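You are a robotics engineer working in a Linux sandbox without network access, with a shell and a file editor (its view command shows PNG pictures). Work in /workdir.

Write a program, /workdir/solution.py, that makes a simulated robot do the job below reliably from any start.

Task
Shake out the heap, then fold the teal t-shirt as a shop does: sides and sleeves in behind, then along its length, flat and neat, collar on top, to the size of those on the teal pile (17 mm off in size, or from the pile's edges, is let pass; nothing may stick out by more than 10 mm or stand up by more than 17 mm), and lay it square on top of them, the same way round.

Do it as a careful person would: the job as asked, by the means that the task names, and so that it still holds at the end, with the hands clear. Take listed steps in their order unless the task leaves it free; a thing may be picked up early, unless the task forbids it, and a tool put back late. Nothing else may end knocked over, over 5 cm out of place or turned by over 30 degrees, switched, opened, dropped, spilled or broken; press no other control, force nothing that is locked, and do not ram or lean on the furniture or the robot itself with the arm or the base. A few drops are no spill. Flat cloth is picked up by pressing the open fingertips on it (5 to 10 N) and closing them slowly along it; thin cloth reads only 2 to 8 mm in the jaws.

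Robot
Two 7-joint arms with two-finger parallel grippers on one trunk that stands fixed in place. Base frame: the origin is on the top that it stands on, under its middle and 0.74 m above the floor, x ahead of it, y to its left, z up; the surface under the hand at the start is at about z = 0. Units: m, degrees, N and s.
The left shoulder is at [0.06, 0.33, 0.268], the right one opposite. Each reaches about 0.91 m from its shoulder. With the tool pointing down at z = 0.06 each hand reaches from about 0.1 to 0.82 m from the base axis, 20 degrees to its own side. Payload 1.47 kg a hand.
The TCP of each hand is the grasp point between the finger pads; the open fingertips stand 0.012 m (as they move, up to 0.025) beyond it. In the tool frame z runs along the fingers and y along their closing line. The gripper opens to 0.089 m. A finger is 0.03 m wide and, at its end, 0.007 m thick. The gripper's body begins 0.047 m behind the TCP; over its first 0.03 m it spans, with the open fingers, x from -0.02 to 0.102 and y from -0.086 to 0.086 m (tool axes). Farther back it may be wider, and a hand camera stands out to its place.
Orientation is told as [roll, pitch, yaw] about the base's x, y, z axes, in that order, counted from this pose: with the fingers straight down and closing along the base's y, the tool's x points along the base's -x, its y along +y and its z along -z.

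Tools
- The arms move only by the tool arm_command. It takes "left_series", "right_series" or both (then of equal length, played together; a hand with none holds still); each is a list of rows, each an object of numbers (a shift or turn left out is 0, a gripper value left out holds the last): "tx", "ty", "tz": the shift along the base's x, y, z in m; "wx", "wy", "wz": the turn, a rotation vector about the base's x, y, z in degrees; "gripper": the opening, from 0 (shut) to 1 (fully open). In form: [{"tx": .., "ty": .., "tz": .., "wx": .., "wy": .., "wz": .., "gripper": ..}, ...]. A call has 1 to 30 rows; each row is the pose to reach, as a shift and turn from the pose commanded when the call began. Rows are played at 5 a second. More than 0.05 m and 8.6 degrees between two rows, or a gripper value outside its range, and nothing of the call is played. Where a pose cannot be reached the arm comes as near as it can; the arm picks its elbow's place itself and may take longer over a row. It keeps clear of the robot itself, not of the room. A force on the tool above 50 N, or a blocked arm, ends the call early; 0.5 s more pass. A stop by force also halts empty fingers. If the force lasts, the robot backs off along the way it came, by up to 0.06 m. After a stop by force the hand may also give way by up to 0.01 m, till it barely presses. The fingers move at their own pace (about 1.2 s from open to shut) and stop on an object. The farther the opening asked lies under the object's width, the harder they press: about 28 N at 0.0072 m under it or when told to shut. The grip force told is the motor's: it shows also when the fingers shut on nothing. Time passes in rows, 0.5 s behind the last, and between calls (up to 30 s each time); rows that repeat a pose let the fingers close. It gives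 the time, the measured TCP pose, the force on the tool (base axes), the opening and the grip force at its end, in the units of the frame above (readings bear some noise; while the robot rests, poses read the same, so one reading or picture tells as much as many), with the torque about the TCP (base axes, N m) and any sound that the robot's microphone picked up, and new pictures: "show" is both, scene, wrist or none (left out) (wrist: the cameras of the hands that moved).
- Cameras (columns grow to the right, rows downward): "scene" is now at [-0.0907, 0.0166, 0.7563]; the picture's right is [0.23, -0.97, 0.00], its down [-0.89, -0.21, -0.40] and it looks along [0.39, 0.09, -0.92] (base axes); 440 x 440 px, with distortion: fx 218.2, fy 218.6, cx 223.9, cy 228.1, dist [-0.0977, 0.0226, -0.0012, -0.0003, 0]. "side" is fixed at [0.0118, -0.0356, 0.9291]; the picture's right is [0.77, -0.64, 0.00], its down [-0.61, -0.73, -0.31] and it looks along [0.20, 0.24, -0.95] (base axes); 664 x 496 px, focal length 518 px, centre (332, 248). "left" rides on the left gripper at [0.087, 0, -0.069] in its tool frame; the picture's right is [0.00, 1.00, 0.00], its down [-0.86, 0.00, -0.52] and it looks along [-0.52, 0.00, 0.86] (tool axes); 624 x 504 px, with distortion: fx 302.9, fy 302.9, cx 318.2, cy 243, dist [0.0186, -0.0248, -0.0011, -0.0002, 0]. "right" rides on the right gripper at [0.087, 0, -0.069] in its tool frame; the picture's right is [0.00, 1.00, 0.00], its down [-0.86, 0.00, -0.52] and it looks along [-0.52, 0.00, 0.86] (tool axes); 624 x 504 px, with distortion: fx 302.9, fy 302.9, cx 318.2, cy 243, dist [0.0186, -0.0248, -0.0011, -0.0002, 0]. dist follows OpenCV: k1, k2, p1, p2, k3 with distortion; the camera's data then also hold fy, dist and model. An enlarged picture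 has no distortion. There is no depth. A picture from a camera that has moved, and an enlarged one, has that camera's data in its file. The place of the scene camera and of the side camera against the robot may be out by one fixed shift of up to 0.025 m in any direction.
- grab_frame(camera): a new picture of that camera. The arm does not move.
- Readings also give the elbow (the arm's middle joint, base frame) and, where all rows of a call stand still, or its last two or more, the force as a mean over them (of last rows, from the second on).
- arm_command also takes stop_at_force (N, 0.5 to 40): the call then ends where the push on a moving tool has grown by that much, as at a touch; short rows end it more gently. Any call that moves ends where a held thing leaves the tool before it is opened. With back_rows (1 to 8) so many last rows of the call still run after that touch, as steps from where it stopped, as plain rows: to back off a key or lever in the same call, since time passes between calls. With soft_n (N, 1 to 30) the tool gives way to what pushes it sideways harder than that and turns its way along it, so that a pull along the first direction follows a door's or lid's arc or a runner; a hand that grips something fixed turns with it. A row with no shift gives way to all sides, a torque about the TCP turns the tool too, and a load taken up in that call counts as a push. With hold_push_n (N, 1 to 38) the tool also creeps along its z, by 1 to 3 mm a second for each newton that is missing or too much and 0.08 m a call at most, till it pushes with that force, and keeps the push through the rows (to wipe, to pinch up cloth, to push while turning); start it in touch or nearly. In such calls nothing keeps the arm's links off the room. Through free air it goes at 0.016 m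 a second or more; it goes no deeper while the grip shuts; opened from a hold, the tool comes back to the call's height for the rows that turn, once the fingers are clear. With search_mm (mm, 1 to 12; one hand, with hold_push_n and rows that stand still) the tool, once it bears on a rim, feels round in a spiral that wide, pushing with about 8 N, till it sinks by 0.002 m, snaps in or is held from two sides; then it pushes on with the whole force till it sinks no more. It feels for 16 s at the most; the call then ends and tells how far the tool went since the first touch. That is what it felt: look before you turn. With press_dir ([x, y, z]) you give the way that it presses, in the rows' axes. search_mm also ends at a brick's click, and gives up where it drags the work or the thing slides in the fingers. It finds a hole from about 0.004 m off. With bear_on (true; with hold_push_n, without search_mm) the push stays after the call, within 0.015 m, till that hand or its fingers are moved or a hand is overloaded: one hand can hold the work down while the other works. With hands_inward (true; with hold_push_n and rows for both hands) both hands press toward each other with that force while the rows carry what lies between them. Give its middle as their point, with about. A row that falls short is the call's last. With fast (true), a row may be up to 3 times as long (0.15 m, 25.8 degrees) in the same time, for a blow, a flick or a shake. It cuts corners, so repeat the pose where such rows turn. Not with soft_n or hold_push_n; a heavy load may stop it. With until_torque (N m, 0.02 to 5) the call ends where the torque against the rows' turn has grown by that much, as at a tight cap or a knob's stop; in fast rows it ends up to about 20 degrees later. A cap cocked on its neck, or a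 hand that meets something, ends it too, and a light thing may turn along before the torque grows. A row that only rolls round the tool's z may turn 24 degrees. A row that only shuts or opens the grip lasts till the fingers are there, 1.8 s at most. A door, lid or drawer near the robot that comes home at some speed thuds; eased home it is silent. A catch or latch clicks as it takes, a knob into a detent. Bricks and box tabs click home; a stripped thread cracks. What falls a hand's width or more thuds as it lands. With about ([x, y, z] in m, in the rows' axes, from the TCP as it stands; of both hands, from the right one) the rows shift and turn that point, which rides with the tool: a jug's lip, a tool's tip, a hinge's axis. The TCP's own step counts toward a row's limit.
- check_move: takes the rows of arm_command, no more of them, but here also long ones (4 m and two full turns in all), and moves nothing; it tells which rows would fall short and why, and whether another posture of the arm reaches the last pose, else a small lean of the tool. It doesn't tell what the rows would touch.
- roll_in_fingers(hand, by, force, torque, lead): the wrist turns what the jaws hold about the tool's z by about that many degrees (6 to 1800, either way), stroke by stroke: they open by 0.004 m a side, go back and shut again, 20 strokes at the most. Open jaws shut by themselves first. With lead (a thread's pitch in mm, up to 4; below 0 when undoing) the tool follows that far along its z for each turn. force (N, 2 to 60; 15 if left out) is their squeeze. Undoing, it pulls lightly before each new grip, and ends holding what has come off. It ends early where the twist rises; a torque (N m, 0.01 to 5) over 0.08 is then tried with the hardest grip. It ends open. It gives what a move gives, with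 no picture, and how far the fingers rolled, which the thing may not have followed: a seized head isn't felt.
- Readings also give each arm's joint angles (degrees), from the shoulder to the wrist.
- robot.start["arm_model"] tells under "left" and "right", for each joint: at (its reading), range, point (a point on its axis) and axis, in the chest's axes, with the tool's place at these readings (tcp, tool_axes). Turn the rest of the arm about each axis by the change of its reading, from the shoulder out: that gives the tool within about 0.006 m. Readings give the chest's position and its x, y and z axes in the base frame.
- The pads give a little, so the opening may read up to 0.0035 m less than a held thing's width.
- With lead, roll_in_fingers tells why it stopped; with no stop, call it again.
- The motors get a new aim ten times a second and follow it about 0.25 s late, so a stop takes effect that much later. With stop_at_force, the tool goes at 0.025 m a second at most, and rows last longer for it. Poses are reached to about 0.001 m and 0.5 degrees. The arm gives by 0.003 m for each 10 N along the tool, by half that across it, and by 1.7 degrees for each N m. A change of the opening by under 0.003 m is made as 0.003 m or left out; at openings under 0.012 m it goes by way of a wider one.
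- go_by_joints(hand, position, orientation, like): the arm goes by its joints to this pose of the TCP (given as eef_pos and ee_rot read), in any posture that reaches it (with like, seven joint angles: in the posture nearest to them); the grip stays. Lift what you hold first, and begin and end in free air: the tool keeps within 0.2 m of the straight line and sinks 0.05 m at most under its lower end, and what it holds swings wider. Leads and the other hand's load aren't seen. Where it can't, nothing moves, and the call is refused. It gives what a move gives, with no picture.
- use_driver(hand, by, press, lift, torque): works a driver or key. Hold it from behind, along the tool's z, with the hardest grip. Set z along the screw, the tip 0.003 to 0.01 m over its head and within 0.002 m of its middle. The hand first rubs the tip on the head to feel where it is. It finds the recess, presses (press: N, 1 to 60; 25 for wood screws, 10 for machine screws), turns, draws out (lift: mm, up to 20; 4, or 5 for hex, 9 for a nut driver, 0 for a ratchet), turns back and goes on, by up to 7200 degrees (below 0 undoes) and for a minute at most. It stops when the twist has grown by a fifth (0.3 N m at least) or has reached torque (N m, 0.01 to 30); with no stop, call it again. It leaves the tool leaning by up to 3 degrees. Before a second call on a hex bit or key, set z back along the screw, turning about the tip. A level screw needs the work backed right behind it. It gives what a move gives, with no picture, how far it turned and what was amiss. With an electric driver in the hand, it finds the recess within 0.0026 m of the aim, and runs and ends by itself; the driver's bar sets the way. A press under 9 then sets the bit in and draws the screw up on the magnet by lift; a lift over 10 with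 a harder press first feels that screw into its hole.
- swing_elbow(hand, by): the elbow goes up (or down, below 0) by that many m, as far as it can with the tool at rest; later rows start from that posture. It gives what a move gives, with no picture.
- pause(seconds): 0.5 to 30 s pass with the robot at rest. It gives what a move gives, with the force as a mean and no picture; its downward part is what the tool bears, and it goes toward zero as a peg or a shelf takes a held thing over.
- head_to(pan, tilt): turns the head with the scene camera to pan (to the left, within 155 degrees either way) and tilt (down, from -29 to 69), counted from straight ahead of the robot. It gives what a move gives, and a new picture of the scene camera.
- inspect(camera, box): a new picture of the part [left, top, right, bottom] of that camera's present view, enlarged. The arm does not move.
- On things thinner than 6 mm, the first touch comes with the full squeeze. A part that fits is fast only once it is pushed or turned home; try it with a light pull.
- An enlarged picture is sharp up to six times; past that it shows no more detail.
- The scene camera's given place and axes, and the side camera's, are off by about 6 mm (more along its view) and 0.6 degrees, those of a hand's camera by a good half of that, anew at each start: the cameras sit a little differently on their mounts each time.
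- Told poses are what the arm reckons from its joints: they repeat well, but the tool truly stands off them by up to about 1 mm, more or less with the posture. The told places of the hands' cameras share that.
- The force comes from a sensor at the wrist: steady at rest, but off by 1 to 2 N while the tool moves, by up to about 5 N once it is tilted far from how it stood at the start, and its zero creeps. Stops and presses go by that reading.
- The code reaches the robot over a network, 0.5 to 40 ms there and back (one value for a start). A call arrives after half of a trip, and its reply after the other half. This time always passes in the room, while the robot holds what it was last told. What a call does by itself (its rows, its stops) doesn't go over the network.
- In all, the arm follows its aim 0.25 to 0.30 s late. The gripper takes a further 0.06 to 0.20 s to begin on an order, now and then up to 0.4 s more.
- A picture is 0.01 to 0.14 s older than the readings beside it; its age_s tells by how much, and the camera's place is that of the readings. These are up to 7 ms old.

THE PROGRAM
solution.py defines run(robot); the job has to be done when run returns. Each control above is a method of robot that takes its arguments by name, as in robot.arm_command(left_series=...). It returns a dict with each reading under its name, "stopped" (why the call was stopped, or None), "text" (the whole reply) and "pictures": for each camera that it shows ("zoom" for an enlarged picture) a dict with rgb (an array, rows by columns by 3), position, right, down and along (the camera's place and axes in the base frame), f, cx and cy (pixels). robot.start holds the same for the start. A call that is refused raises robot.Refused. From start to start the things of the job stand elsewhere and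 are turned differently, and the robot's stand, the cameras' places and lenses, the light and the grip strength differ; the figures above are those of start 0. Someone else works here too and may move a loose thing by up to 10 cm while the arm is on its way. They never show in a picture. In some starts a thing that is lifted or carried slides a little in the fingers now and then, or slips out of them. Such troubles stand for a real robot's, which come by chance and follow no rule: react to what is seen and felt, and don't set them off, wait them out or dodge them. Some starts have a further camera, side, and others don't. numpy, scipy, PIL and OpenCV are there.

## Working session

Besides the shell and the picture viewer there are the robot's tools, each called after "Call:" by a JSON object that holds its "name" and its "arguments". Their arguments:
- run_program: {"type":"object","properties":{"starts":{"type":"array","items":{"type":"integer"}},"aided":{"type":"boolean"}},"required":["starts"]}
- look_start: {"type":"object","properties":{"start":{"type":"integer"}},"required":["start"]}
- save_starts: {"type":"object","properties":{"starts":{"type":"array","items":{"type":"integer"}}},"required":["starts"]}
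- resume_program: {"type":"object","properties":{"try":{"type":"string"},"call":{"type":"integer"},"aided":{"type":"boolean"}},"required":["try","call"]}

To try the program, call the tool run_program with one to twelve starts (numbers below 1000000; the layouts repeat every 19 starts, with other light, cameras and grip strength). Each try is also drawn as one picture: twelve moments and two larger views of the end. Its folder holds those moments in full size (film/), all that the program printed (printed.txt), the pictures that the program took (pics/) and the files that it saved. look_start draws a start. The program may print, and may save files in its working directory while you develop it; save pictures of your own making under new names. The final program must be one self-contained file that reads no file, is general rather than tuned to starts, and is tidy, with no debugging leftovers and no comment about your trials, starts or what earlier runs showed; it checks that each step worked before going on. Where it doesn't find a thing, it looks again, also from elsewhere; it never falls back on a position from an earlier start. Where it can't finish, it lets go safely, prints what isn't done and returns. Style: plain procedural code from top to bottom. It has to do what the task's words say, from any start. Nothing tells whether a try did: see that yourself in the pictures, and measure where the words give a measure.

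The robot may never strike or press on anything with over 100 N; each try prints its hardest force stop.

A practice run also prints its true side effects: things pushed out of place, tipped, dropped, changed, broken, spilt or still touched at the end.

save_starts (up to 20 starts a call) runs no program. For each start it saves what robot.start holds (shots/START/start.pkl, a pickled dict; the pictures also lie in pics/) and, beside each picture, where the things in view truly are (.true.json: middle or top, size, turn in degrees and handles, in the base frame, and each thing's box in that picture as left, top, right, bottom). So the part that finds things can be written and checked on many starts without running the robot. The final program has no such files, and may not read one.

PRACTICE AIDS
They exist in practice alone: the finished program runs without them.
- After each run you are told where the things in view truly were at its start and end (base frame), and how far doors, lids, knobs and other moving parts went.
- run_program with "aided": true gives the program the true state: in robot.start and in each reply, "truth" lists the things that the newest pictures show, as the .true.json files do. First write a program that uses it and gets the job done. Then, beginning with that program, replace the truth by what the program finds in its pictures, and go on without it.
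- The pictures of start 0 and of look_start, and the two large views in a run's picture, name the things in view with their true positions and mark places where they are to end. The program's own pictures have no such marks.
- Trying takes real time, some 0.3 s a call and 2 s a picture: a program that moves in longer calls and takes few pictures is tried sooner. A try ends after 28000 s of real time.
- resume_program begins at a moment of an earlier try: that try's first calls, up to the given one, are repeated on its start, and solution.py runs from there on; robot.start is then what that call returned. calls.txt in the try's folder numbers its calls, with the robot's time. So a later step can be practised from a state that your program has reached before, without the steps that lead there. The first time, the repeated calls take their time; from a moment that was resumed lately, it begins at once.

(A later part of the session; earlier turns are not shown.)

Call:
{"name": "run_program", "arguments": {"starts": [1000,1001,1002,1003,1004,1005,1006,1007,1008,1009,1010,1011], "aided": false}}

```text
start 1000: the program ran to its end; ended at 284 s after 131 calls; force stops 0; side effects: none; picture: runs/052_start1000/film.png
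truly, at the start (base frame, m): teal t-shirt middle [0.169, 0.057, 0.032], its own corners (two of the hem, then the upper outer ends) [[0.165, 0.136, 0.001], [0.174, 0.064, 0.001], [0.071, 0.008, 0.001], [0.246, 0.112, 0.001]], the middle of its top edge [0.147, -0.027, 0.005], 20% lying open; folded teal t-shirt middle [0.135, 0.53, 0.031], turned -90.0 degrees; folded teal t-shirt middle [0.145, 0.533, 0.01], turned -92.0 degrees
truly, at the end (base frame, m): teal t-shirt middle [0.139, 0.549, 0.055], its own corners (two of the hem, then the upper outer ends) [[0.204, 0.595, 0.047], [0.211, 0.517, 0.051], [0.148, 0.51, 0.06], [0.153, 0.576, 0.05]], the middle of its top edge [0.264, 0.554, 0.041], 29% lying open; folded teal t-shirt middle [0.147, 0.55, 0.031], turned -82.0 degrees; folded teal t-shirt middle [0.156, 0.558, 0.01], turned -85.0 degrees; duster middle [0.281, 0.764, 0.018], its own corners [[0.375, 0.816, 0.005], [0.372, 0.729, 0.01], [0.19, 0.757, 0.001], [0.243, 0.85, 0.001]], 25% lying open

start 1001: the program ran to its end; ended at 380 s after 175 calls; force stops 0; side effects: none; picture: runs/052_start1001/film.png
truly, at the start (base frame, m): teal t-shirt middle [0.151, 0.063, 0.032], its own corners (two of the hem, then the upper outer ends) [[0.155, -0.016, 0.001], [0.146, 0.056, 0.001], [0.249, 0.112, 0.001], [0.074, 0.008, 0.001]], the middle of its top edge [0.173, 0.147, 0.005], 20% lying open; folded teal t-shirt middle [0.101, 0.552, 0.031], turned -75.0 degrees; folded teal t-shirt middle [0.111, 0.564, 0.01], turned -78.0 degrees
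truly, at the end (base frame, m): teal t-shirt middle [0.085, 0.539, 0.055], its own corners (two of the hem, then the upper outer ends) [[0.152, 0.582, 0.043], [0.151, 0.508, 0.054], [0.099, 0.527, 0.058], [0.079, 0.579, 0.052]], the middle of its top edge [0.212, 0.548, 0.043], 29% lying open; folded teal t-shirt middle [0.106, 0.534, 0.031], turned -84.0 degrees; duster middle [0.281, 0.764, 0.018], its own corners [[0.375, 0.816, 0.005], [0.372, 0.729, 0.01], [0.19, 0.757, 0.001], [0.243, 0.85, 0.001]], 25% lying open; folded teal t-shirt middle [0.112, 0.54, 0.01], turned -87.0 degrees

start 1002: the program ran to its end; ended at 405 s after 174 calls; force stops 0; side effects: none; picture: runs/052_start1002/film.png
truly, at the start (base frame, m): teal t-shirt middle [0.151, 0.063, 0.032], its own corners (two of the hem, then the upper outer ends) [[0.155, -0.016, 0.001], [0.146, 0.056, 0.001], [0.249, 0.112, 0.001], [0.074, 0.008, 0.001]], the middle of its top edge [0.173, 0.147, 0.005], 20% lying open; folded teal t-shirt middle [0.134, 0.55, 0.031], turned -94.0 degrees; folded teal t-shirt middle [0.144, 0.549, 0.01], turned -97.0 degrees
truly, at the end (base frame, m): teal t-shirt middle [0.128, 0.568, 0.053], its own corners (two of the hem, then the upper outer ends) [[0.194, 0.669, 0.043], [0.219, 0.529, 0.046], [0.139, 0.576, 0.058], [0.141, 0.631, 0.049]], the middle of its top edge [0.249, 0.59, 0.042], 29% lying open; folded teal t-shirt middle [0.136, 0.566, 0.031], turned -78.0 degrees; folded teal t-shirt middle [0.145, 0.576, 0.01], turned -80.0 degrees; duster middle [0.281, 0.764, 0.018], its own corners [[0.375, 0.816, 0.005], [0.372, 0.729, 0.01], [0.19, 0.757, 0.001], [0.243, 0.85, 0.001]], 25% lying open

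start 1003: the program ran to its end; ended at 350 s after 160 calls; force stops 0; side effects: none; picture: runs/052_start1003/film.png
truly, at the start (base frame, m): teal t-shirt middle [0.169, 0.057, 0.032], its own corners (two of the hem, then the upper outer ends) [[0.165, 0.136, 0.001], [0.174, 0.064, 0.001], [0.071, 0.008, 0.001], [0.246, 0.112, 0.001]], the middle of its top edge [0.147, -0.027, 0.005], 20% lying open; folded teal t-shirt middle [0.132, 0.504, 0.031], turned -84.0 degrees; folded teal t-shirt middle [0.144, 0.512, 0.01], turned -87.0 degrees
truly, at the end (base frame, m): teal t-shirt middle [0.127, 0.515, 0.053], its own corners (two of the hem, then the upper outer ends) [[0.213, 0.568, 0.047], [0.193, 0.474, 0.046], [0.152, 0.458, 0.051], [0.145, 0.541, 0.054]], the middle of its top edge [0.251, 0.479, 0.042], 30% lying open; folded teal t-shirt middle [0.139, 0.507, 0.031], turned -101.0 degrees; folded teal t-shirt middle [0.143, 0.502, 0.01], turned -102.0 degrees; duster middle [0.281, 0.764, 0.018], its own corners [[0.374, 0.816, 0.005], [0.371, 0.729, 0.01], [0.189, 0.758, 0.001], [0.242, 0.85, 0.001]], 25% lying open

start 1004: the program ran to its end; ended at 359 s after 163 calls; force stops 0; side effects: none; picture: runs/052_start1004/film.png
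truly, at the start (base frame, m): teal t-shirt middle [0.151, 0.063, 0.032], its own corners (two of the hem, then the upper outer ends) [[0.155, -0.016, 0.001], [0.146, 0.056, 0.001], [0.249, 0.112, 0.001], [0.074, 0.008, 0.001]], the middle of its top edge [0.173, 0.147, 0.005], 20% lying open
truly, at the end (base frame, m): teal t-shirt middle [0.084, 0.563, 0.054], its own corners (two of the hem, then the upper outer ends) [[0.109, 0.659, 0.049], [0.163, 0.547, 0.049], [0.106, 0.545, 0.05], [0.098, 0.65, 0.055]], the middle of its top edge [0.203, 0.627, 0.041], 30% lying open; folded teal t-shirt middle [0.103, 0.566, 0.031], turned -63.0 degrees; duster middle [0.281, 0.764, 0.018], its own corners [[0.375, 0.816, 0.005], [0.372, 0.729, 0.01], [0.19, 0.757, 0.001], [0.243, 0.85, 0.001]], 25% lying open; folded teal t-shirt middle [0.107, 0.568, 0.01], turned -66.0 degrees

start 1005: the program ran to its end; ended at 1574 s after 734 calls; force stops 0; side effects: none; picture: runs/052_start1005/film.png
truly, at the start (base frame, m): teal t-shirt middle [0.151, 0.063, 0.032], its own corners (two of the hem, then the upper outer ends) [[0.155, -0.016, 0.001], [0.146, 0.056, 0.001], [0.249, 0.112, 0.001], [0.074, 0.008, 0.001]], the middle of its top edge [0.173, 0.147, 0.005], 20% lying open; folded teal t-shirt middle [0.198, 0.565, 0.031], turned -88.0 degrees; folded teal t-shirt middle [0.208, 0.57, 0.01], turned -91.0 degrees
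truly, at the end (base frame, m): teal t-shirt middle [0.176, 0.558, 0.055], its own corners (two of the hem, then the upper outer ends) [[0.235, 0.636, 0.051], [0.258, 0.548, 0.052], [0.204, 0.523, 0.057], [0.187, 0.61, 0.056]], the middle of its top edge [0.297, 0.575, 0.043], 27% lying open; folded teal t-shirt middle [0.195, 0.558, 0.031], turned -79.0 degrees; folded teal t-shirt middle [0.201, 0.568, 0.01], turned -83.0 degrees; duster middle [0.281, 0.764, 0.018], its own corners [[0.374, 0.816, 0.005], [0.371, 0.729, 0.01], [0.189, 0.758, 0.001], [0.242, 0.85, 0.001]], 25% lying open
fetch_pile: the folded shirt is not square or not of the pile's size
lay_by_hem: the hem does not lie open
check_open: the shirt lies face up
neaten: the shirt does not lie square and flat on the pile
lay_by_hem: the cloth left a hand
check_open: the shirt does not lie open
lay_by_hem: the hem does not lie open
spread: an arm was stopped
lay_by_hem: the hem does not lie open
spread: an arm was stopped
check_open: the shirt does not lie open

start 1006: the program ran to its end; ended at 317 s after 135 calls; force stops 0; side effects: none; picture: runs/052_start1006/film.png
truly, at the start (base frame, m): teal t-shirt middle [0.169, 0.057, 0.032], its own corners (two of the hem, then the upper outer ends) [[0.165, 0.136, 0.001], [0.174, 0.064, 0.001], [0.071, 0.008, 0.001], [0.246, 0.112, 0.001]], the middle of its top edge [0.147, -0.027, 0.005], 20% lying open; folded teal t-shirt middle [0.119, 0.527, 0.031], turned -118.0 degrees; folded teal t-shirt middle [0.128, 0.53, 0.01], turned -121.0 degrees
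truly, at the end (base frame, m): teal t-shirt middle [0.112, 0.543, 0.054], its own corners (two of the hem, then the upper outer ends) [[0.222, 0.557, 0.043], [0.143, 0.471, 0.046], [0.091, 0.487, 0.051], [0.131, 0.567, 0.048]], the middle of its top edge [0.203, 0.457, 0.043], 31% lying open; folded teal t-shirt middle [0.124, 0.533, 0.031], turned -129.0 degrees; folded teal t-shirt middle [0.126, 0.537, 0.01], turned -131.0 degrees; duster middle [0.281, 0.764, 0.018], its own corners [[0.374, 0.816, 0.005], [0.371, 0.729, 0.01], [0.189, 0.758, 0.001], [0.242, 0.85, 0.001]], 25% lying open

start 1007: the program ran to its end; ended at 334 s after 150 calls; force stops 0; side effects: none; picture: runs/052_start1007/film.png
truly, at the start (base frame, m): teal t-shirt middle [0.169, 0.057, 0.032], its own corners (two of the hem, then the upper outer ends) [[0.165, 0.136, 0.001], [0.174, 0.064, 0.001], [0.071, 0.008, 0.001], [0.246, 0.112, 0.001]], the middle of its top edge [0.147, -0.027, 0.005], 20% lying open
truly, at the end (base frame, m): teal t-shirt middle [0.119, 0.533, 0.054], its own corners (two of the hem, then the upper outer ends) [[0.197, 0.539, 0.047], [0.176, 0.47, 0.044], [0.118, 0.517, 0.053], [0.131, 0.541, 0.052]], the middle of its top edge [0.233, 0.487, 0.043], 30% lying open; folded teal t-shirt middle [0.128, 0.528, 0.031], turned -111.0 degrees; folded teal t-shirt middle [0.132, 0.533, 0.01], turned -114.0 degrees; duster middle [0.281, 0.764, 0.018], its own corners [[0.375, 0.816, 0.005], [0.372, 0.729, 0.01], [0.19, 0.757, 0.001], [0.243, 0.85, 0.001]], 25% lying open
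carry: an arm was stopped

start 1008: the program ran to its end; ended at 437 s after 203 calls; force stops 0; side effects: none; picture: runs/052_start1008/film.png
truly, at the start (base frame, m): teal t-shirt middle [0.485, 0.274, 0.032], its own corners (two of the hem, then the upper outer ends) [[0.538, 0.333, 0.001], [0.493, 0.276, 0.001], [0.381, 0.309, 0.001], [0.578, 0.259, 0.001]], the middle of its top edge [0.41, 0.231, 0.005], 20% lying open; folded teal t-shirt middle [0.264, -0.012, 0.031], turned 64.0 degrees; folded teal t-shirt middle [0.25, -0.012, 0.01], turned 61.0 degrees
truly, at the end (base frame, m): teal t-shirt middle [0.274, -0.022, 0.055], its own corners (two of the hem, then the upper outer ends) [[0.155, -0.06, 0.052], [0.238, 0.041, 0.053], [0.27, 0.026, 0.059], [0.214, -0.052, 0.051]], the middle of its top edge [0.168, 0.042, 0.043], 28% lying open; folded teal t-shirt middle [0.264, -0.012, 0.031], turned 64.0 degrees; folded teal t-shirt middle [0.25, -0.012, 0.01], turned 61.0 degrees
fetch_pile: the folded shirt is not square or not of the pile's size
check_open: the shirt does not lie open

start 1009: the program ran to its end; ended at 1334 s after 642 calls; force stops 1, the hardest at 50 N; side effects: none; picture: runs/052_start1009/film.png
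truly, at the start (base frame, m): teal t-shirt middle [0.476, 0.292, 0.032], its own corners (two of the hem, then the upper outer ends) [[0.424, 0.232, 0.001], [0.468, 0.29, 0.001], [0.581, 0.257, 0.001], [0.383, 0.307, 0.001]], the middle of its top edge [0.551, 0.335, 0.005], 20% lying open; folded teal t-shirt middle [0.222, -0.096, 0.031], turned 59.0 degrees; folded teal t-shirt middle [0.206, -0.097, 0.01], turned 57.0 degrees
truly, at the end (base frame, m): teal t-shirt middle [0.233, -0.101, 0.053], its own corners (two of the hem, then the upper outer ends) [[0.15, -0.113, 0.056], [0.193, -0.029, 0.047], [0.24, -0.056, 0.054], [0.209, -0.127, 0.049]], the middle of its top edge [0.133, -0.032, 0.044], 30% lying open; folded teal t-shirt middle [0.222, -0.096, 0.031], turned 59.0 degrees; folded teal t-shirt middle [0.206, -0.097, 0.01], turned 57.0 degrees
fetch_pile: the folded shirt is not square or not of the pile's size
lay_by_hem: the hem does not lie open
lay_by_hem: an arm was stopped
lay_by_hem: the hem does not lie open
check_open: the shirt does not lie open
lay_by_hem: the hem does not lie open
check_open: the shirt lies face up
fetch_pile: the folded shirt is not square or not of the pile's size
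lay_by_hem: an arm was stopped
lay_by_hem: the hem does not lie open
check_open: the shirt does not lie open
check_open: the shirt does not lie open
check_open: the shirt does not lie open
check_open: the shirt does not lie open
lay_by_hem: the hem does not lie open

start 1010: the program ran to its end; ended at 405 s after 180 calls; force stops 0; side effects: none; picture: runs/052_start1010/film.png
truly, at the start (base frame, m): teal t-shirt middle [0.151, 0.063, 0.032], its own corners (two of the hem, then the upper outer ends) [[0.155, -0.016, 0.001], [0.146, 0.056, 0.001], [0.249, 0.112, 0.001], [0.074, 0.008, 0.001]], the middle of its top edge [0.173, 0.147, 0.005], 20% lying open; folded teal t-shirt middle [0.089, 0.508, 0.031], turned -95.0 degrees; folded teal t-shirt middle [0.099, 0.507, 0.01], turned -97.0 degrees
truly, at the end (base frame, m): teal t-shirt middle [0.077, 0.511, 0.054], its own corners (two of the hem, then the upper outer ends) [[0.172, 0.567, 0.046], [0.153, 0.45, 0.045], [0.085, 0.485, 0.051], [0.105, 0.572, 0.054]], the middle of its top edge [0.198, 0.486, 0.043], 30% lying open; duster middle [0.281, 0.764, 0.018], its own corners [[0.375, 0.816, 0.005], [0.372, 0.729, 0.01], [0.19, 0.757, 0.001], [0.243, 0.85, 0.001]], 25% lying open; folded teal t-shirt middle [0.09, 0.509, 0.031], turned -100.0 degrees; folded teal t-shirt middle [0.094, 0.505, 0.01], turned -101.0 degrees

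start 1011: the program ran to its end; ended at 315 s after 139 calls; force stops 0; side effects: none; picture: runs/052_start1011/film.png
truly, at the start (base frame, m): teal t-shirt middle [0.476, 0.292, 0.032], its own corners (two of the hem, then the upper outer ends) [[0.424, 0.232, 0.001], [0.468, 0.29, 0.001], [0.581, 0.257, 0.001], [0.383, 0.307, 0.001]], the middle of its top edge [0.551, 0.335, 0.005], 20% lying open; folded teal t-shirt middle [0.273, -0.025, 0.031], turned 55.0 degrees; folded teal t-shirt middle [0.257, -0.026, 0.01], turned 52.0 degrees
truly, at the end (base frame, m): teal t-shirt middle [0.284, -0.032, 0.054], its own corners (two of the hem, then the upper outer ends) [[0.18, -0.055, 0.049], [0.266, 0.068, 0.043], [0.288, 0.003, 0.061], [0.244, -0.063, 0.056]], the middle of its top edge [0.187, 0.052, 0.043], 30% lying open; folded teal t-shirt middle [0.273, -0.025, 0.031], turned 55.0 degrees; folded teal t-shirt middle [0.257, -0.026, 0.01], turned 52.0 degrees
```

```bash
cd /workdir; ls runs/052_start1000 runs/052_start1000/film; for k in 1000 1001 1002 1003 1004 1005 1006 1007 1008 1009 1010 1011; do echo $k $(ls runs/052_start$k/pics/*.png | tail -4 | xargs -n1 basename); done; cat dev/mont.py; cat dev/e18.py
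```

```text
runs/052_start1000:
calls.txt
film
film.png
pics
printed.txt
solution.py

runs/052_start1000/film:
00_0s.png
01_11s.png
02_31s.png
03_53s.png
04_67s.png
05_85s.png
06_110s.png
07_130s.png
08_160s.png
09_212s.png
10_252s.png
11_284s.png
1000 137_left.png 145_left.png 147_left.png 157_left.png
1001 184_left.png 186_left.png 194_left.png 204_left.png
1002 188_left.png 195_left.png 197_left.png 207_left.png
1003 171_left.png 174_left.png 182_right.png 190_left.png
1004 178_left.png 182_left.png 185_left.png 195_left.png
1005 768_left.png 776_left.png 778_left.png 788_left.png
1006 142_right.png 151_right.png 154_right.png 163_left.png
1007 165_left.png 170_left.png 172_left.png 180_left.png
1008 226_right.png 228_right.png 235_right.png 237_right.png
1009 676_left.png 679_left.png 689_left.png 691_left.png
1010 196_left.png 204_left.png 206_left.png 214_left.png
1011 154_right.png 156_right.png 165_right.png 167_right.png
import sys,cv2,numpy as np,glob
# usage: mont.py height cols files...
H=int(sys.argv[1]);C=int(sys.argv[2]);fs=sys.argv[3:]
ims=[]
for f in fs:
    x=cv2.imread(f); x=cv2.resize(x,(int(x.shape[1]*H/x.shape[0]),H),interpolation=cv2.INTER_AREA)
    t=f.split('/'); cv2.putText(x,(t[1][-9:]+' ' if len(t)>2 else '')+t[-1][:-4],(3,14),0,.5,(0,0,255),1); ims.append(x)
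rows=[np.hstack(ims[i:i+C]) for i in range(0,len(ims),C)]
W=max(r.shape[1] for r in rows)
cv2.imwrite('/tmp/a.png',np.vstack([np.pad(r,((0,0),(0,W-r.shape[1]),(0,0))) for r in rows]))
import sys,glob,re,ast,numpy as np
for r in sys.argv[1:]:
  for d in sorted(glob.glob(f'runs/{r}_*')):
    try: L=open(d+'/log.txt').read().split('\n')
    except: continue
    if not any(l.startswith('TRUE final') for l in L): continue
    tee=ast.literal_eval([l for l in L if l.startswith('    truth {')][-1][10:])
    pl=[l for l in L if l.startswith('    truth pile')][-1]; c=np.array(ast.literal_eval(pl[pl.index('['):pl.index(']')+1]))[:2]; a=np.radians(float(pl.split()[-1])+90)
    F=np.array([[np.cos(a),np.sin(a)],[-np.sin(a),np.cos(a)]]).T
    n=(np.array(tee['neck'][:2])-c)@F; C=(np.array(tee['corners'])[:,:2]-c)@F
    over=[l for l in L if l.startswith('laid: over')][-1]; pk=[l for l in L if l.startswith('packet')][-1].split()
    g=[l for l in L if l.startswith('gauged')]; gl=[float(re.search("'length': ([.0-9]+)",x).group(1)) for x in g]
    print(d[5:],'neck',np.round(1000*n),'z',tee['neck'][2],'cx',np.round(1000*np.sort(C[:,0])).astype(int),'cy',np.round(1000*np.sort(C[:,1])).astype(int),'packet',pk[1],pk[2],'pile',gl[0],gl[-1],over[10:40])
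```

View /workdir/runs/052_start1005/film.png

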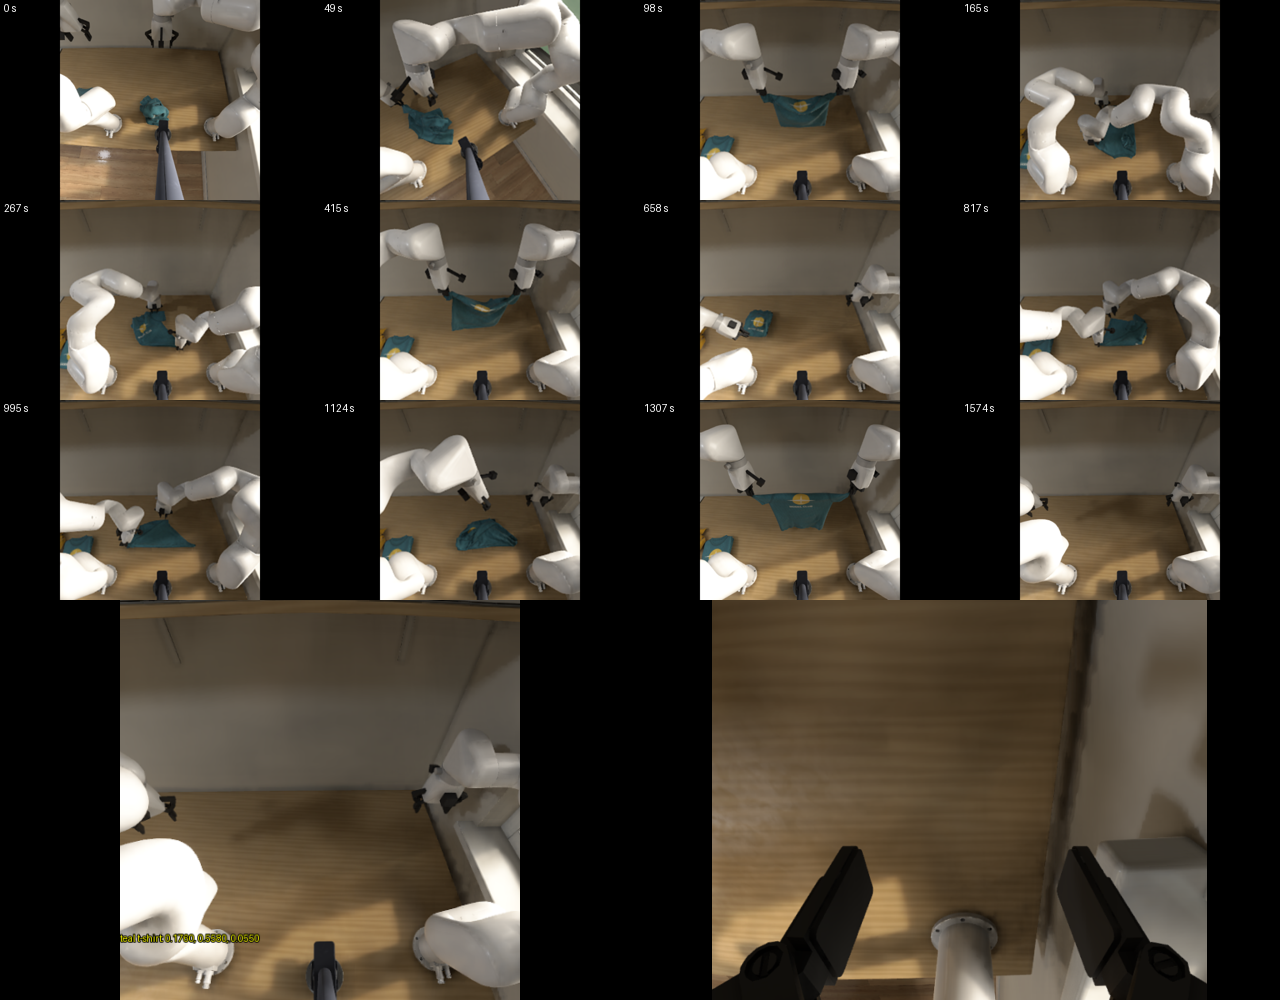

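```bash
cd /workdir; fs=""; for k in 1000 1001 1002 1003 1004 1005 1006 1007 1008 1009 1010 1011; do fs="$fs $(ls runs/052_start$k/pics/*.png | tail -1)"; done; python3 dev/mont.py 380 4 $fs; grep -n "def " src/c_see.py | head -80; tail -12 runs/052_start1000/calls.txt | cut -c1-200
```

```text
4:def project(pic, P):
17:def grid(centre, half, cell):
23:def sample(pic, image, G, z=0.0):
29:def blur(image, sigma):
33:def opened(mask, size):
37:def grown(mask, size):
41:def cells_from(mask):
45:def tealness(pic):
50:def shading(pic, fine, coarse):
55:def past_fingers(pic):
61:def patches(mask, G, least=0.004):
69:def filled(o, G):
74:def pieces(o, G):
80:def hull(o):
84:def area(o):
88:def depth_in(o, p):
92:def extent(o, p, u, half=0.008):
101:def straightest(points, guess, span, both=True, cell=0.001):
103:    def sharpness(a):
109:def heights(pics, G, low, high):
123:def note_mount(h, pic):
142:def past_robot(pic):
158:def top_view(pic, usable):
165:def edge_lengths(view, normal):
167:    def at(name, k):
174:def table_edges(head_views, hand_views, near):
183:    def lengths(a, rough=True):
186:    def strength(a, rough=True):
215:def body_frame(o, e):
230:def print_mask(teal, red, inside):
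234:def printed(pic, o, z):
240:def print_pose(pic, o, z):
120 261.5 s arm_command
121 262.4 s arm_command
122 266.4 s arm_command
123 270.1 s arm_command
124 271.5 s arm_command
125 273.6 s arm_command
126 275.7 s go_by_joints
127 277.6 s arm_command
128 277.6 s grab_frame
129 280.4 s arm_command
130 281.2 s arm_command
131 283.7 s arm_command
```

View /tmp/a.png

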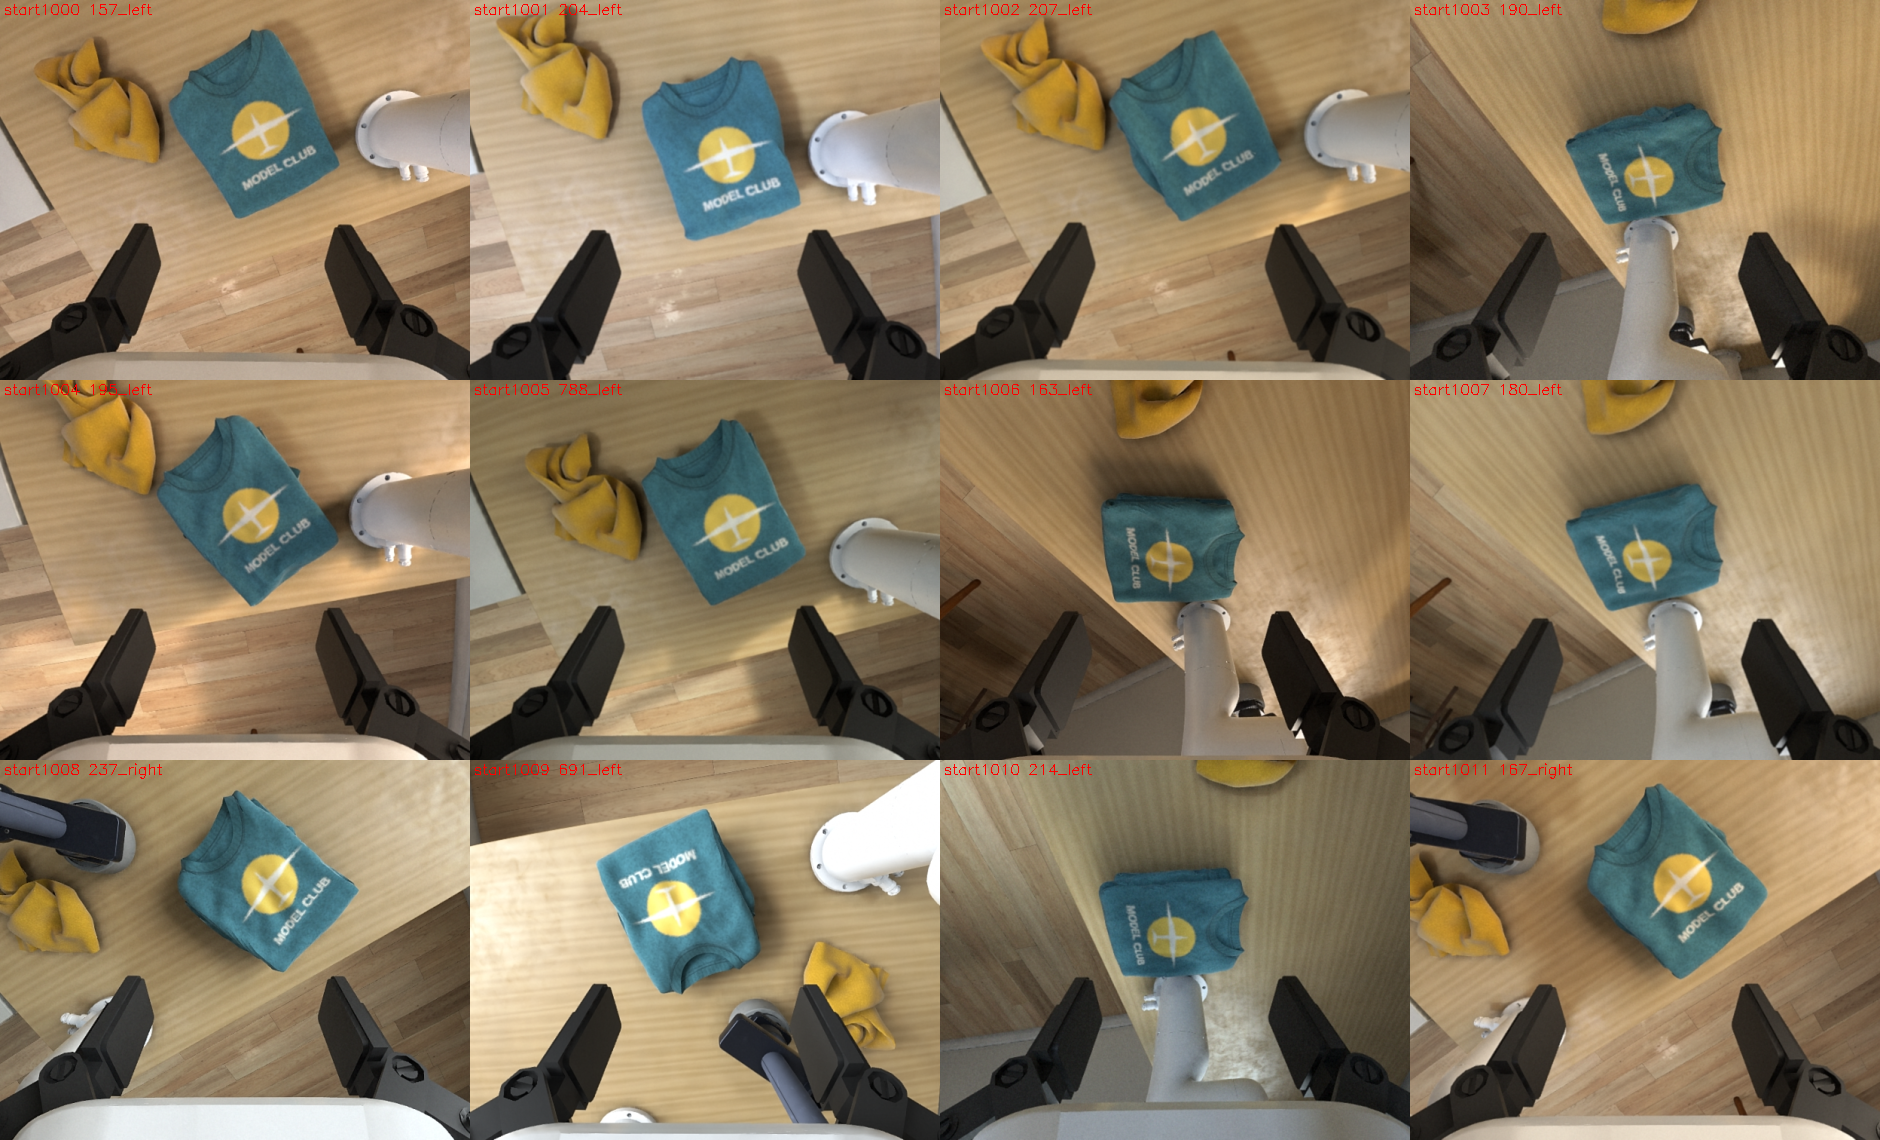

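```bash
cd /workdir; cat runs/052_start1000/pics/157_left.json | head -c 900; echo; sed -n 1,16p src/c_see.py; sed -n 105,141p src/c_see.py; grep -n "def neaten" -A48 src/d_job.py
```

```text
{"position": [0.1583, 0.5658, 0.4005], "right": [-0.3783, -0.9257, 0.0008], "down": [-0.9008, 0.3683, 0.2302], "along": [-0.2133, 0.0864, -0.9731], "f": 302.9, "cx": 318.2, "cy": 243.0, "fy": 302.9, "dist": [0.0186, -0.0248, -0.0011, -0.0002, 0], "model": "radial", "age_s": 0.024}


# ---------------------------------------------------------------- pictures
def project(pic, P):
    d = np.asarray(P, float) - pic['position']
    z = d @ pic['along']
    x, y = d @ pic['right'] / np.maximum(z, 1e-3), d @ pic['down'] / np.maximum(z, 1e-3)
    r2 = x * x + y * y
    if pic.get('dist') is not None:
        k1, k2, p1, p2, k3 = pic['dist']
        s = 1 + k1 * r2 + k2 * r2 ** 2 + k3 * r2 ** 3
        x, y = x * s + 2 * p1 * x * y + p2 * (r2 + 2 * x * x), y * s + p1 * (r2 + 2 * y * y) + 2 * p2 * x * y
    uv = np.stack([pic['f'] * x + pic['cx'], pic.get('fy', pic['f']) * y + pic['cy']], -1)
    return np.where(((z < 0.01) | (r2 > 2.6))[..., None], -1e4, uv)


        return sum(np.sum(np.convolve(b, np.hanning(11)) ** 2) for b in bins[:1 + both])
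    return max(guess + np.arange(-span, span + 0.1, 0.5), key=sharpness)


def heights(pics, G, low, high):
    """Height of the surface over a grid, from two pictures of a hand camera."""
    grains = [shading(pic, 0.8, 3) for pic in pics]
    levels = np.arange(low, high, 0.0015)
    scores = []
    for z in levels:
        a, b = (sample(pic, grain, G, z) for pic, grain in zip(pics, grains))
        scores.append(blur(a * b, 5) / np.sqrt(blur(a * a, 5) * blur(b * b, 5) + 1e-12))
    return cv2.medianBlur(levels[np.argmax(scores, 0)].astype(np.float32), 5)


MOUNT_SHIFTS = np.array(list(itertools.product(range(-9, 10), range(-7, 8), range(-12, 18)))) / 1000


def note_mount(h, pic):
    """Scores the shifts of a hand camera on its mount by how well they fit the edges of the open fingers in a picture."""
    p, R = measured(h)
    k = np.linspace(0, 1, 12)[:, None]
    edges = np.vstack([[-0.011, 0, 0.012] + k * [0.022, 0, 0], [0.015, 0, 0.006] - k * [0, 0, 0.028]])
    rim = np.vstack([edges + [0, side * opening(h) / 2, 0] for side in (1, -1)])
    light = blur(np.log(pic['rgb'].mean(2) + 10), 1.0)
    slope = np.clip(np.roll(light, -2, 1) - np.roll(light, 2, 1), -0.5, 0.5)
    uv = project(pic, p + (rim - MOUNT_SHIFTS[:, None]) @ R.T).astype(np.float32)
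    S['fit'][h] += (cv2.remap(slope, uv[..., 0], uv[..., 1], cv2.INTER_LINEAR) * -np.sign(rim[:, 1])).mean(1)
    weights = np.maximum(S['fit'][h] - 0.9 * S['fit'][h].max(), 0) + 1e-12
    S['mount'][h] = weights @ MOUNT_SHIFTS / weights.sum()
    log('   mount', h, np.round(S['mount'][h] * 1000, 1), round(S['fit'][h].max(), 2)) if S['fit'][h].max() < 1.2 else 0  #dbg


# ---------------------------------------------------------------- the table
ROOM = grid([0.4, 0.2], 0.95, 0.01)


1038:def neaten(robot):
1039-    """Pushes in what hangs over the pile, except for the collar, and pats the shirt flat; then makes sure that it lies square."""
1040-    pats = tucks = 0
1041-    pics, o, over, G, H = see_laid(robot)
1042-    loose = (over.max(0) > 0.006) & (EDGES != 0)
1043-    while over.max() < 0.035:
1044-        if tucks < 2 and (over * loose).max() > 0.009:
1045-            tuck(robot, o, over * loose)
1046-            tucks += 1
1047-        elif pats < 3 and H.max() > (0.042 if pats else 0.038):
1048-            pat(robot, bumps(G, H, 0.036), S['pile']['top'] + 0.02, angle(S['pile']['up']))
1049-            pats += 1
1050-        else:
1051-            break
1052-        pics, o, over, G, H = see_laid(robot)
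1053-    short = -beyond_pile(G[H > 0.008]).max(0) - RIM_UNSEEN
1054-    log('short', np.round(short, 3), 'collar', round(collar_overhang(pics, o), 3))  #dbg
1055-    if max(over.max() / 0.012, short.max() / 0.013, abs(collar_overhang(pics, o) + 0.002) / 0.0175, H.max() / 0.045) > leniency(neaten):
1056-        raise Spoilt('the shirt does not lie square and flat on the pile')
1057-
1058-
1059-def take_off(robot):
1060-    """Takes what lies on the pile back to the work place."""
1061-    pile = S['pile']
1062-    pics, G, H = relief(robot, viewpoint(ring(pile['centre'], 0.16), 0.4, sway=0.035), pile['centre'], 0.0, pile['top'] + 0.1)
1063-    cloth = (blur(H - pile['top'], 5) > 0.012) & ~grown(~filled(hull(teal_on_pile(pics, G)), G), 41)
1064-    if cloth.sum() > 1500:
1065-        spot = G[np.unravel_index(blur(cloth, 20).argmax(), cloth.shape)]
1066-        h, way = on_top(np.array([[*spot, pile['top'] + 0.018, angle(pile['up']), 0, 0]]))
1067-        if not h:
1068-            raise Halt('the pile is out of reach')
1069-        pinch(robot, {h: way[0]}, {h: normed(pile['centre'] - spot)}, 0.04, push=6.0)
1070-        lay_aside(robot, h)
1071-    S['piled'], S['pushed'] = False, True
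1072-
1073-
1074-def make_room(robot):
1075-    """Undoes what an earlier attempt has done to the pile, and chooses the work place."""
1076-    if S['piled']:
1077-        take_off(robot)
1078-    put_back(robot)
1079-    S['place'] = work_place()
1080-
1081-
1082-def holds(h):
1083-    return opening(h) > 0.001 and S['last'][h + '_grasp_force'] > 10
1084-
1085-
1086-def let_go(robot):
```

```bash
cd /workdir; cat dev/e20.py; cat dev/e19.py; ls runs/052_start1000/pics | head -80 | tr '\n' ' '
```

```text
import sys,glob,re,ast,json,numpy as np,cv2
g={};exec(open('/workdir/solution.py').read(),g); S=g['S']
for r in sys.argv[1:]:
  for d in sorted(glob.glob(f'runs/{r}_*')):
    L=open(d+'/log.txt').read().split('\n')
    lo=[l for l in L if l.startswith('laid: over')]
    if not lo: continue
    gl=[l for l in L if l.startswith('gauged')][-1]; pile=ast.literal_eval(gl[7:gl.index('}')+1]); pile={k:np.array(v) for k,v in pile.items()}; S['pile']=pile
    t=float(lo[-1].split()[-1]); calls=[l.split() for l in open(d+'/calls.txt')]
    n=sum(c[3]=='grab_frame' and float(c[1])>t+.3 for c in calls if len(c)>3 and c[0].isdigit())
    fs=sorted(f for f in glob.glob(d+'/pics/*.png') if 'left' in f or 'right' in f); fs=fs[len(fs)-n-2:len(fs)-n]
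    pics=[]
    for f in fs:
        p=json.load(open(f[:-4]+'.json')); p={k:np.array(v) if isinstance(v,list) else v for k,v in p.items()}; p['rgb']=cv2.imread(f)[...,::-1]; pics.append(p)
    G=g['grid'](pile['centre'],.18,.001); o=g['teal_on_pile'](pics,G)
    print(d[5:],round(g['collar_overhang'](pics,o),3),[g['print_pose'](p,o,pile['top']+.02) is not None for p in pics],end=' | ')
import sys,glob,re,ast,numpy as np,cv2
g={};exec(open('/workdir/solution.py').read(),g)
R=[]
for r in sys.argv[1:]:
  for d in sorted(glob.glob(f'runs/{r}_*')):
    try: L=open(d+'/log.txt').read().split('\n')
    except: continue
    k=[i for i,l in enumerate(L) if l.startswith('laid: over')]
    if not k: continue
    M=L[:k[-1]]
    tee=ast.literal_eval([l for l in M if l.startswith('    truth {')][-1][10:])
    pl=[l for l in M if l.startswith('    truth pile')][-1]; c=np.array(ast.literal_eval(pl[pl.index('['):pl.index(']')+1]))[:2]; a=np.radians(float(pl.split()[-1])+90)
    F=np.array([[np.cos(a),np.sin(a)],[-np.sin(a),np.cos(a)]]).T
    n=(np.array(tee['neck'][:2])-c)@F
    f=sorted(glob.glob(d+'/m*_rpiled.png'),key=lambda s:int(re.search(r'/m(\d+)_',s).group(1)))[-1]
    im=cv2.imread(f)[:,:321,::-1].copy(); red=((im==[255,0,0]).all(2)).astype('u1'); im=cv2.inpaint(im,red,2,cv2.INPAINT_TELEA)
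    pic=dict(rgb=im,position=np.array([0,0,10.]),right=np.array([0,-1.,0]),down=np.array([-1.,0,0]),along=np.array([0,0,-1.]),f=10000.,cx=160,cy=160)
    G=g['grid']([0,0],.16,.001); o=g['patches'](g['opened'](g['sample'](pic,g['tealness'](pic),G,0)>.06,5),G)[0]
    p=g['print_pose'](pic,o,0)
    if p is None: print(d,'none'); continue
    ang=(g['angle'](p[1])+90)%180-90
    print(d[5:],'neck',np.round(1000*n),tee['neck'][2],'disc',np.round(1000*p[0]),round(ang,1),'diff',round(1000*(n[0]-p[0][0])),L[k[-1]][10:40]); R.append(1000*(n[0]-p[0][0]))
print(np.median(R),np.std(R))
000_left.json 000_left.png 000_right.json 000_right.png 000_scene.json 000_scene.png 000_side.json 000_side.png 001_scene.json 001_scene.png 002_scene.json 002_scene.png 006_left.json 006_left.png 007_right.json 007_right.png 009_left.json 009_left.png 012_left.json 012_left.png 014_left.json 014_left.png 017_left.json 017_left.png 028_right.json 028_right.png 044_scene.json 044_scene.png 045_zoom.json 045_zoom.png 051_right.json 051_right.png 066_right.json 066_right.png 079_right.json 079_right.png 089_right.json 089_right.png 100_left.json 100_left.png 105_left.json 105_left.png 113_left.json 113_left.png 115_left.json 115_left.png 117_left.json 117_left.png 135_left.json 135_left.png 137_left.json 137_left.png 145_left.json 145_left.png 147_left.json 147_left.png 157_left.json 157_left.png 
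```

```bash
cd /workdir; for f in see_laid relief teal_on_pile beyond_pile collar_overhang hand_picture; do awk "/^def $f\\(/{p=1;print;next} /^def |^[A-Z]/{p=0} p" solution.py; done; awk "/^def print_pose\\(/{p=1;print;next} /^def |^[A-Z#]/{p=0} p" solution.py; grep -n "mount" solution.py; grep -n "^RIM_UNSEEN\|^EDGES\|^SHORTER\|^BITE" solution.py
```

```text
def see_laid(robot):
    """Two pictures of the shirt on the pile, its outline, how far each point of that lies beyond the pile's edges, and its heights over the pile."""
    pile = S['pile']
    pics, G, H = relief(robot, pile['view'], pile['centre'], pile['top'], pile['top'] + 0.07)
    o = teal_on_pile(pics, G)
    H = blur(H - pile['top'], 5) * ~grown(~filled(hull(o), G), 25)
    if np.sum(H > 0.016) < 15000:
        raise Spoilt('the shirt does not lie on the pile')
    return pics, o, beyond_pile(o), G, H


def relief(robot, view, centre, low, high):
    """Two pictures from either side of a viewpoint, a grid over a place and the heights there."""
    h, V = view
    aside = np.r_[0.035 * unit(V[3] + 90), 0, 0, 0, 0]
    if norm((V + aside - S['aim'][h])[:2]) > norm((V - aside - S['aim'][h])[:2]):
        aside = -aside
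    travel(robot, {h: V + aside, OTHER[h]: resting(OTHER[h])}, FULL)
    pics = [picture(robot, h)]
    glide(robot, {h: S['aim'][h] - 2 * aside}, {h: S['aim'][h] - 2 * aside})
    pics.append(picture(robot, h))
    G = grid(centre, 0.18, 0.001)
    H = heights(pics, G, low - 0.006, high)
    return pics, G, H


def teal_on_pile(pics, G):
    """The outline of the pile and what lies on it."""
    found = patches(opened(np.all([sample(pic, tealness(pic), G, S['pile']['top'] + 0.02) > 0.06 for pic in pics], 0), 5), G)
    if not found:
        raise Spoilt('the pile is not where it lay')
    return found[0]


def beyond_pile(points):
    """How far places lie beyond each of the pile's four edges."""
    pile = S['pile']
    return (points - pile['centre']) @ unit(angle(pile['up']) + EDGES).T - np.array([pile[key] for key in ('length', 'width', 'width', 'length')]) / 2


def collar_overhang(pics, o):
    """How far the collar reaches beyond the pile's edge. It would droop out of sight there, so this is told from the print."""
    pile = S['pile']
    discs = [pose[0] for pic in pics for pose in [print_pose(pic, o, pile['top'] + 0.02)] if pose]
    if not discs:
        raise Spoilt('the shirt does not lie face up on the pile')
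    return (np.mean(discs, 0) - pile['centre']) @ pile['up'] + DISC_TO_COLLAR - pile['length'] / 2


def print_pose(pic, o, z):
    """Middle of the printed disc and the direction across the wings in it, if they show."""
    marks = printed(pic, o, z)
    if not marks or not 0.004 < area(marks[0]) < 0.011:
        return None
    G = grid(middle(marks[0]), 0.09, 0.001)
    emblem = filled(marks[0], G)
    disc = cv2.morphologyEx(emblem.astype(np.uint8), cv2.MORPH_OPEN, cv2.getStructuringElement(cv2.MORPH_ELLIPSE, (51, 51))) > 0
    wings = G[emblem & ~grown(disc, 11)]
    if not disc.any() or len(wings) < 30:
        return None
    return G[disc].mean(0), np.linalg.svd(wings - wings.mean(0), full_matrices=False)[2][1]


711:def note_mount(h, pic):
712:    """Scores the shifts of a hand camera on its mount by how well they fit the edges of the open fingers in a picture."""
722:    S['mount'][h] = weights @ MOUNT_SHIFTS / weights.sum()
841:    """A new picture of a hand camera, with its place corrected for how it sits on its mount."""
845:        note_mount(h, pic)
846:    return dict(pic, position=pic['position'] + measured(h)[1] @ S['mount'][h])
1014:        note_mount(h, pics[h])
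1909:             fit=dict.fromkeys(HANDS, 0.0), mount={}, likely=[], pile={}, piled=False, pushed=False, failed=[])
1390:SHORTER = 0.008       # the folded shirt grows longer as it is carried and patted flat
1516:BITE = 0.0165       # how far in from the fold the fingers hold it
1779:EDGES = np.array([180, 90, -90, 0])       # from the collar's direction: the fold, the two sides and the collar
1780:RIM_UNSEEN = 0.012       # heights are not told this near to the cloth's outline
```

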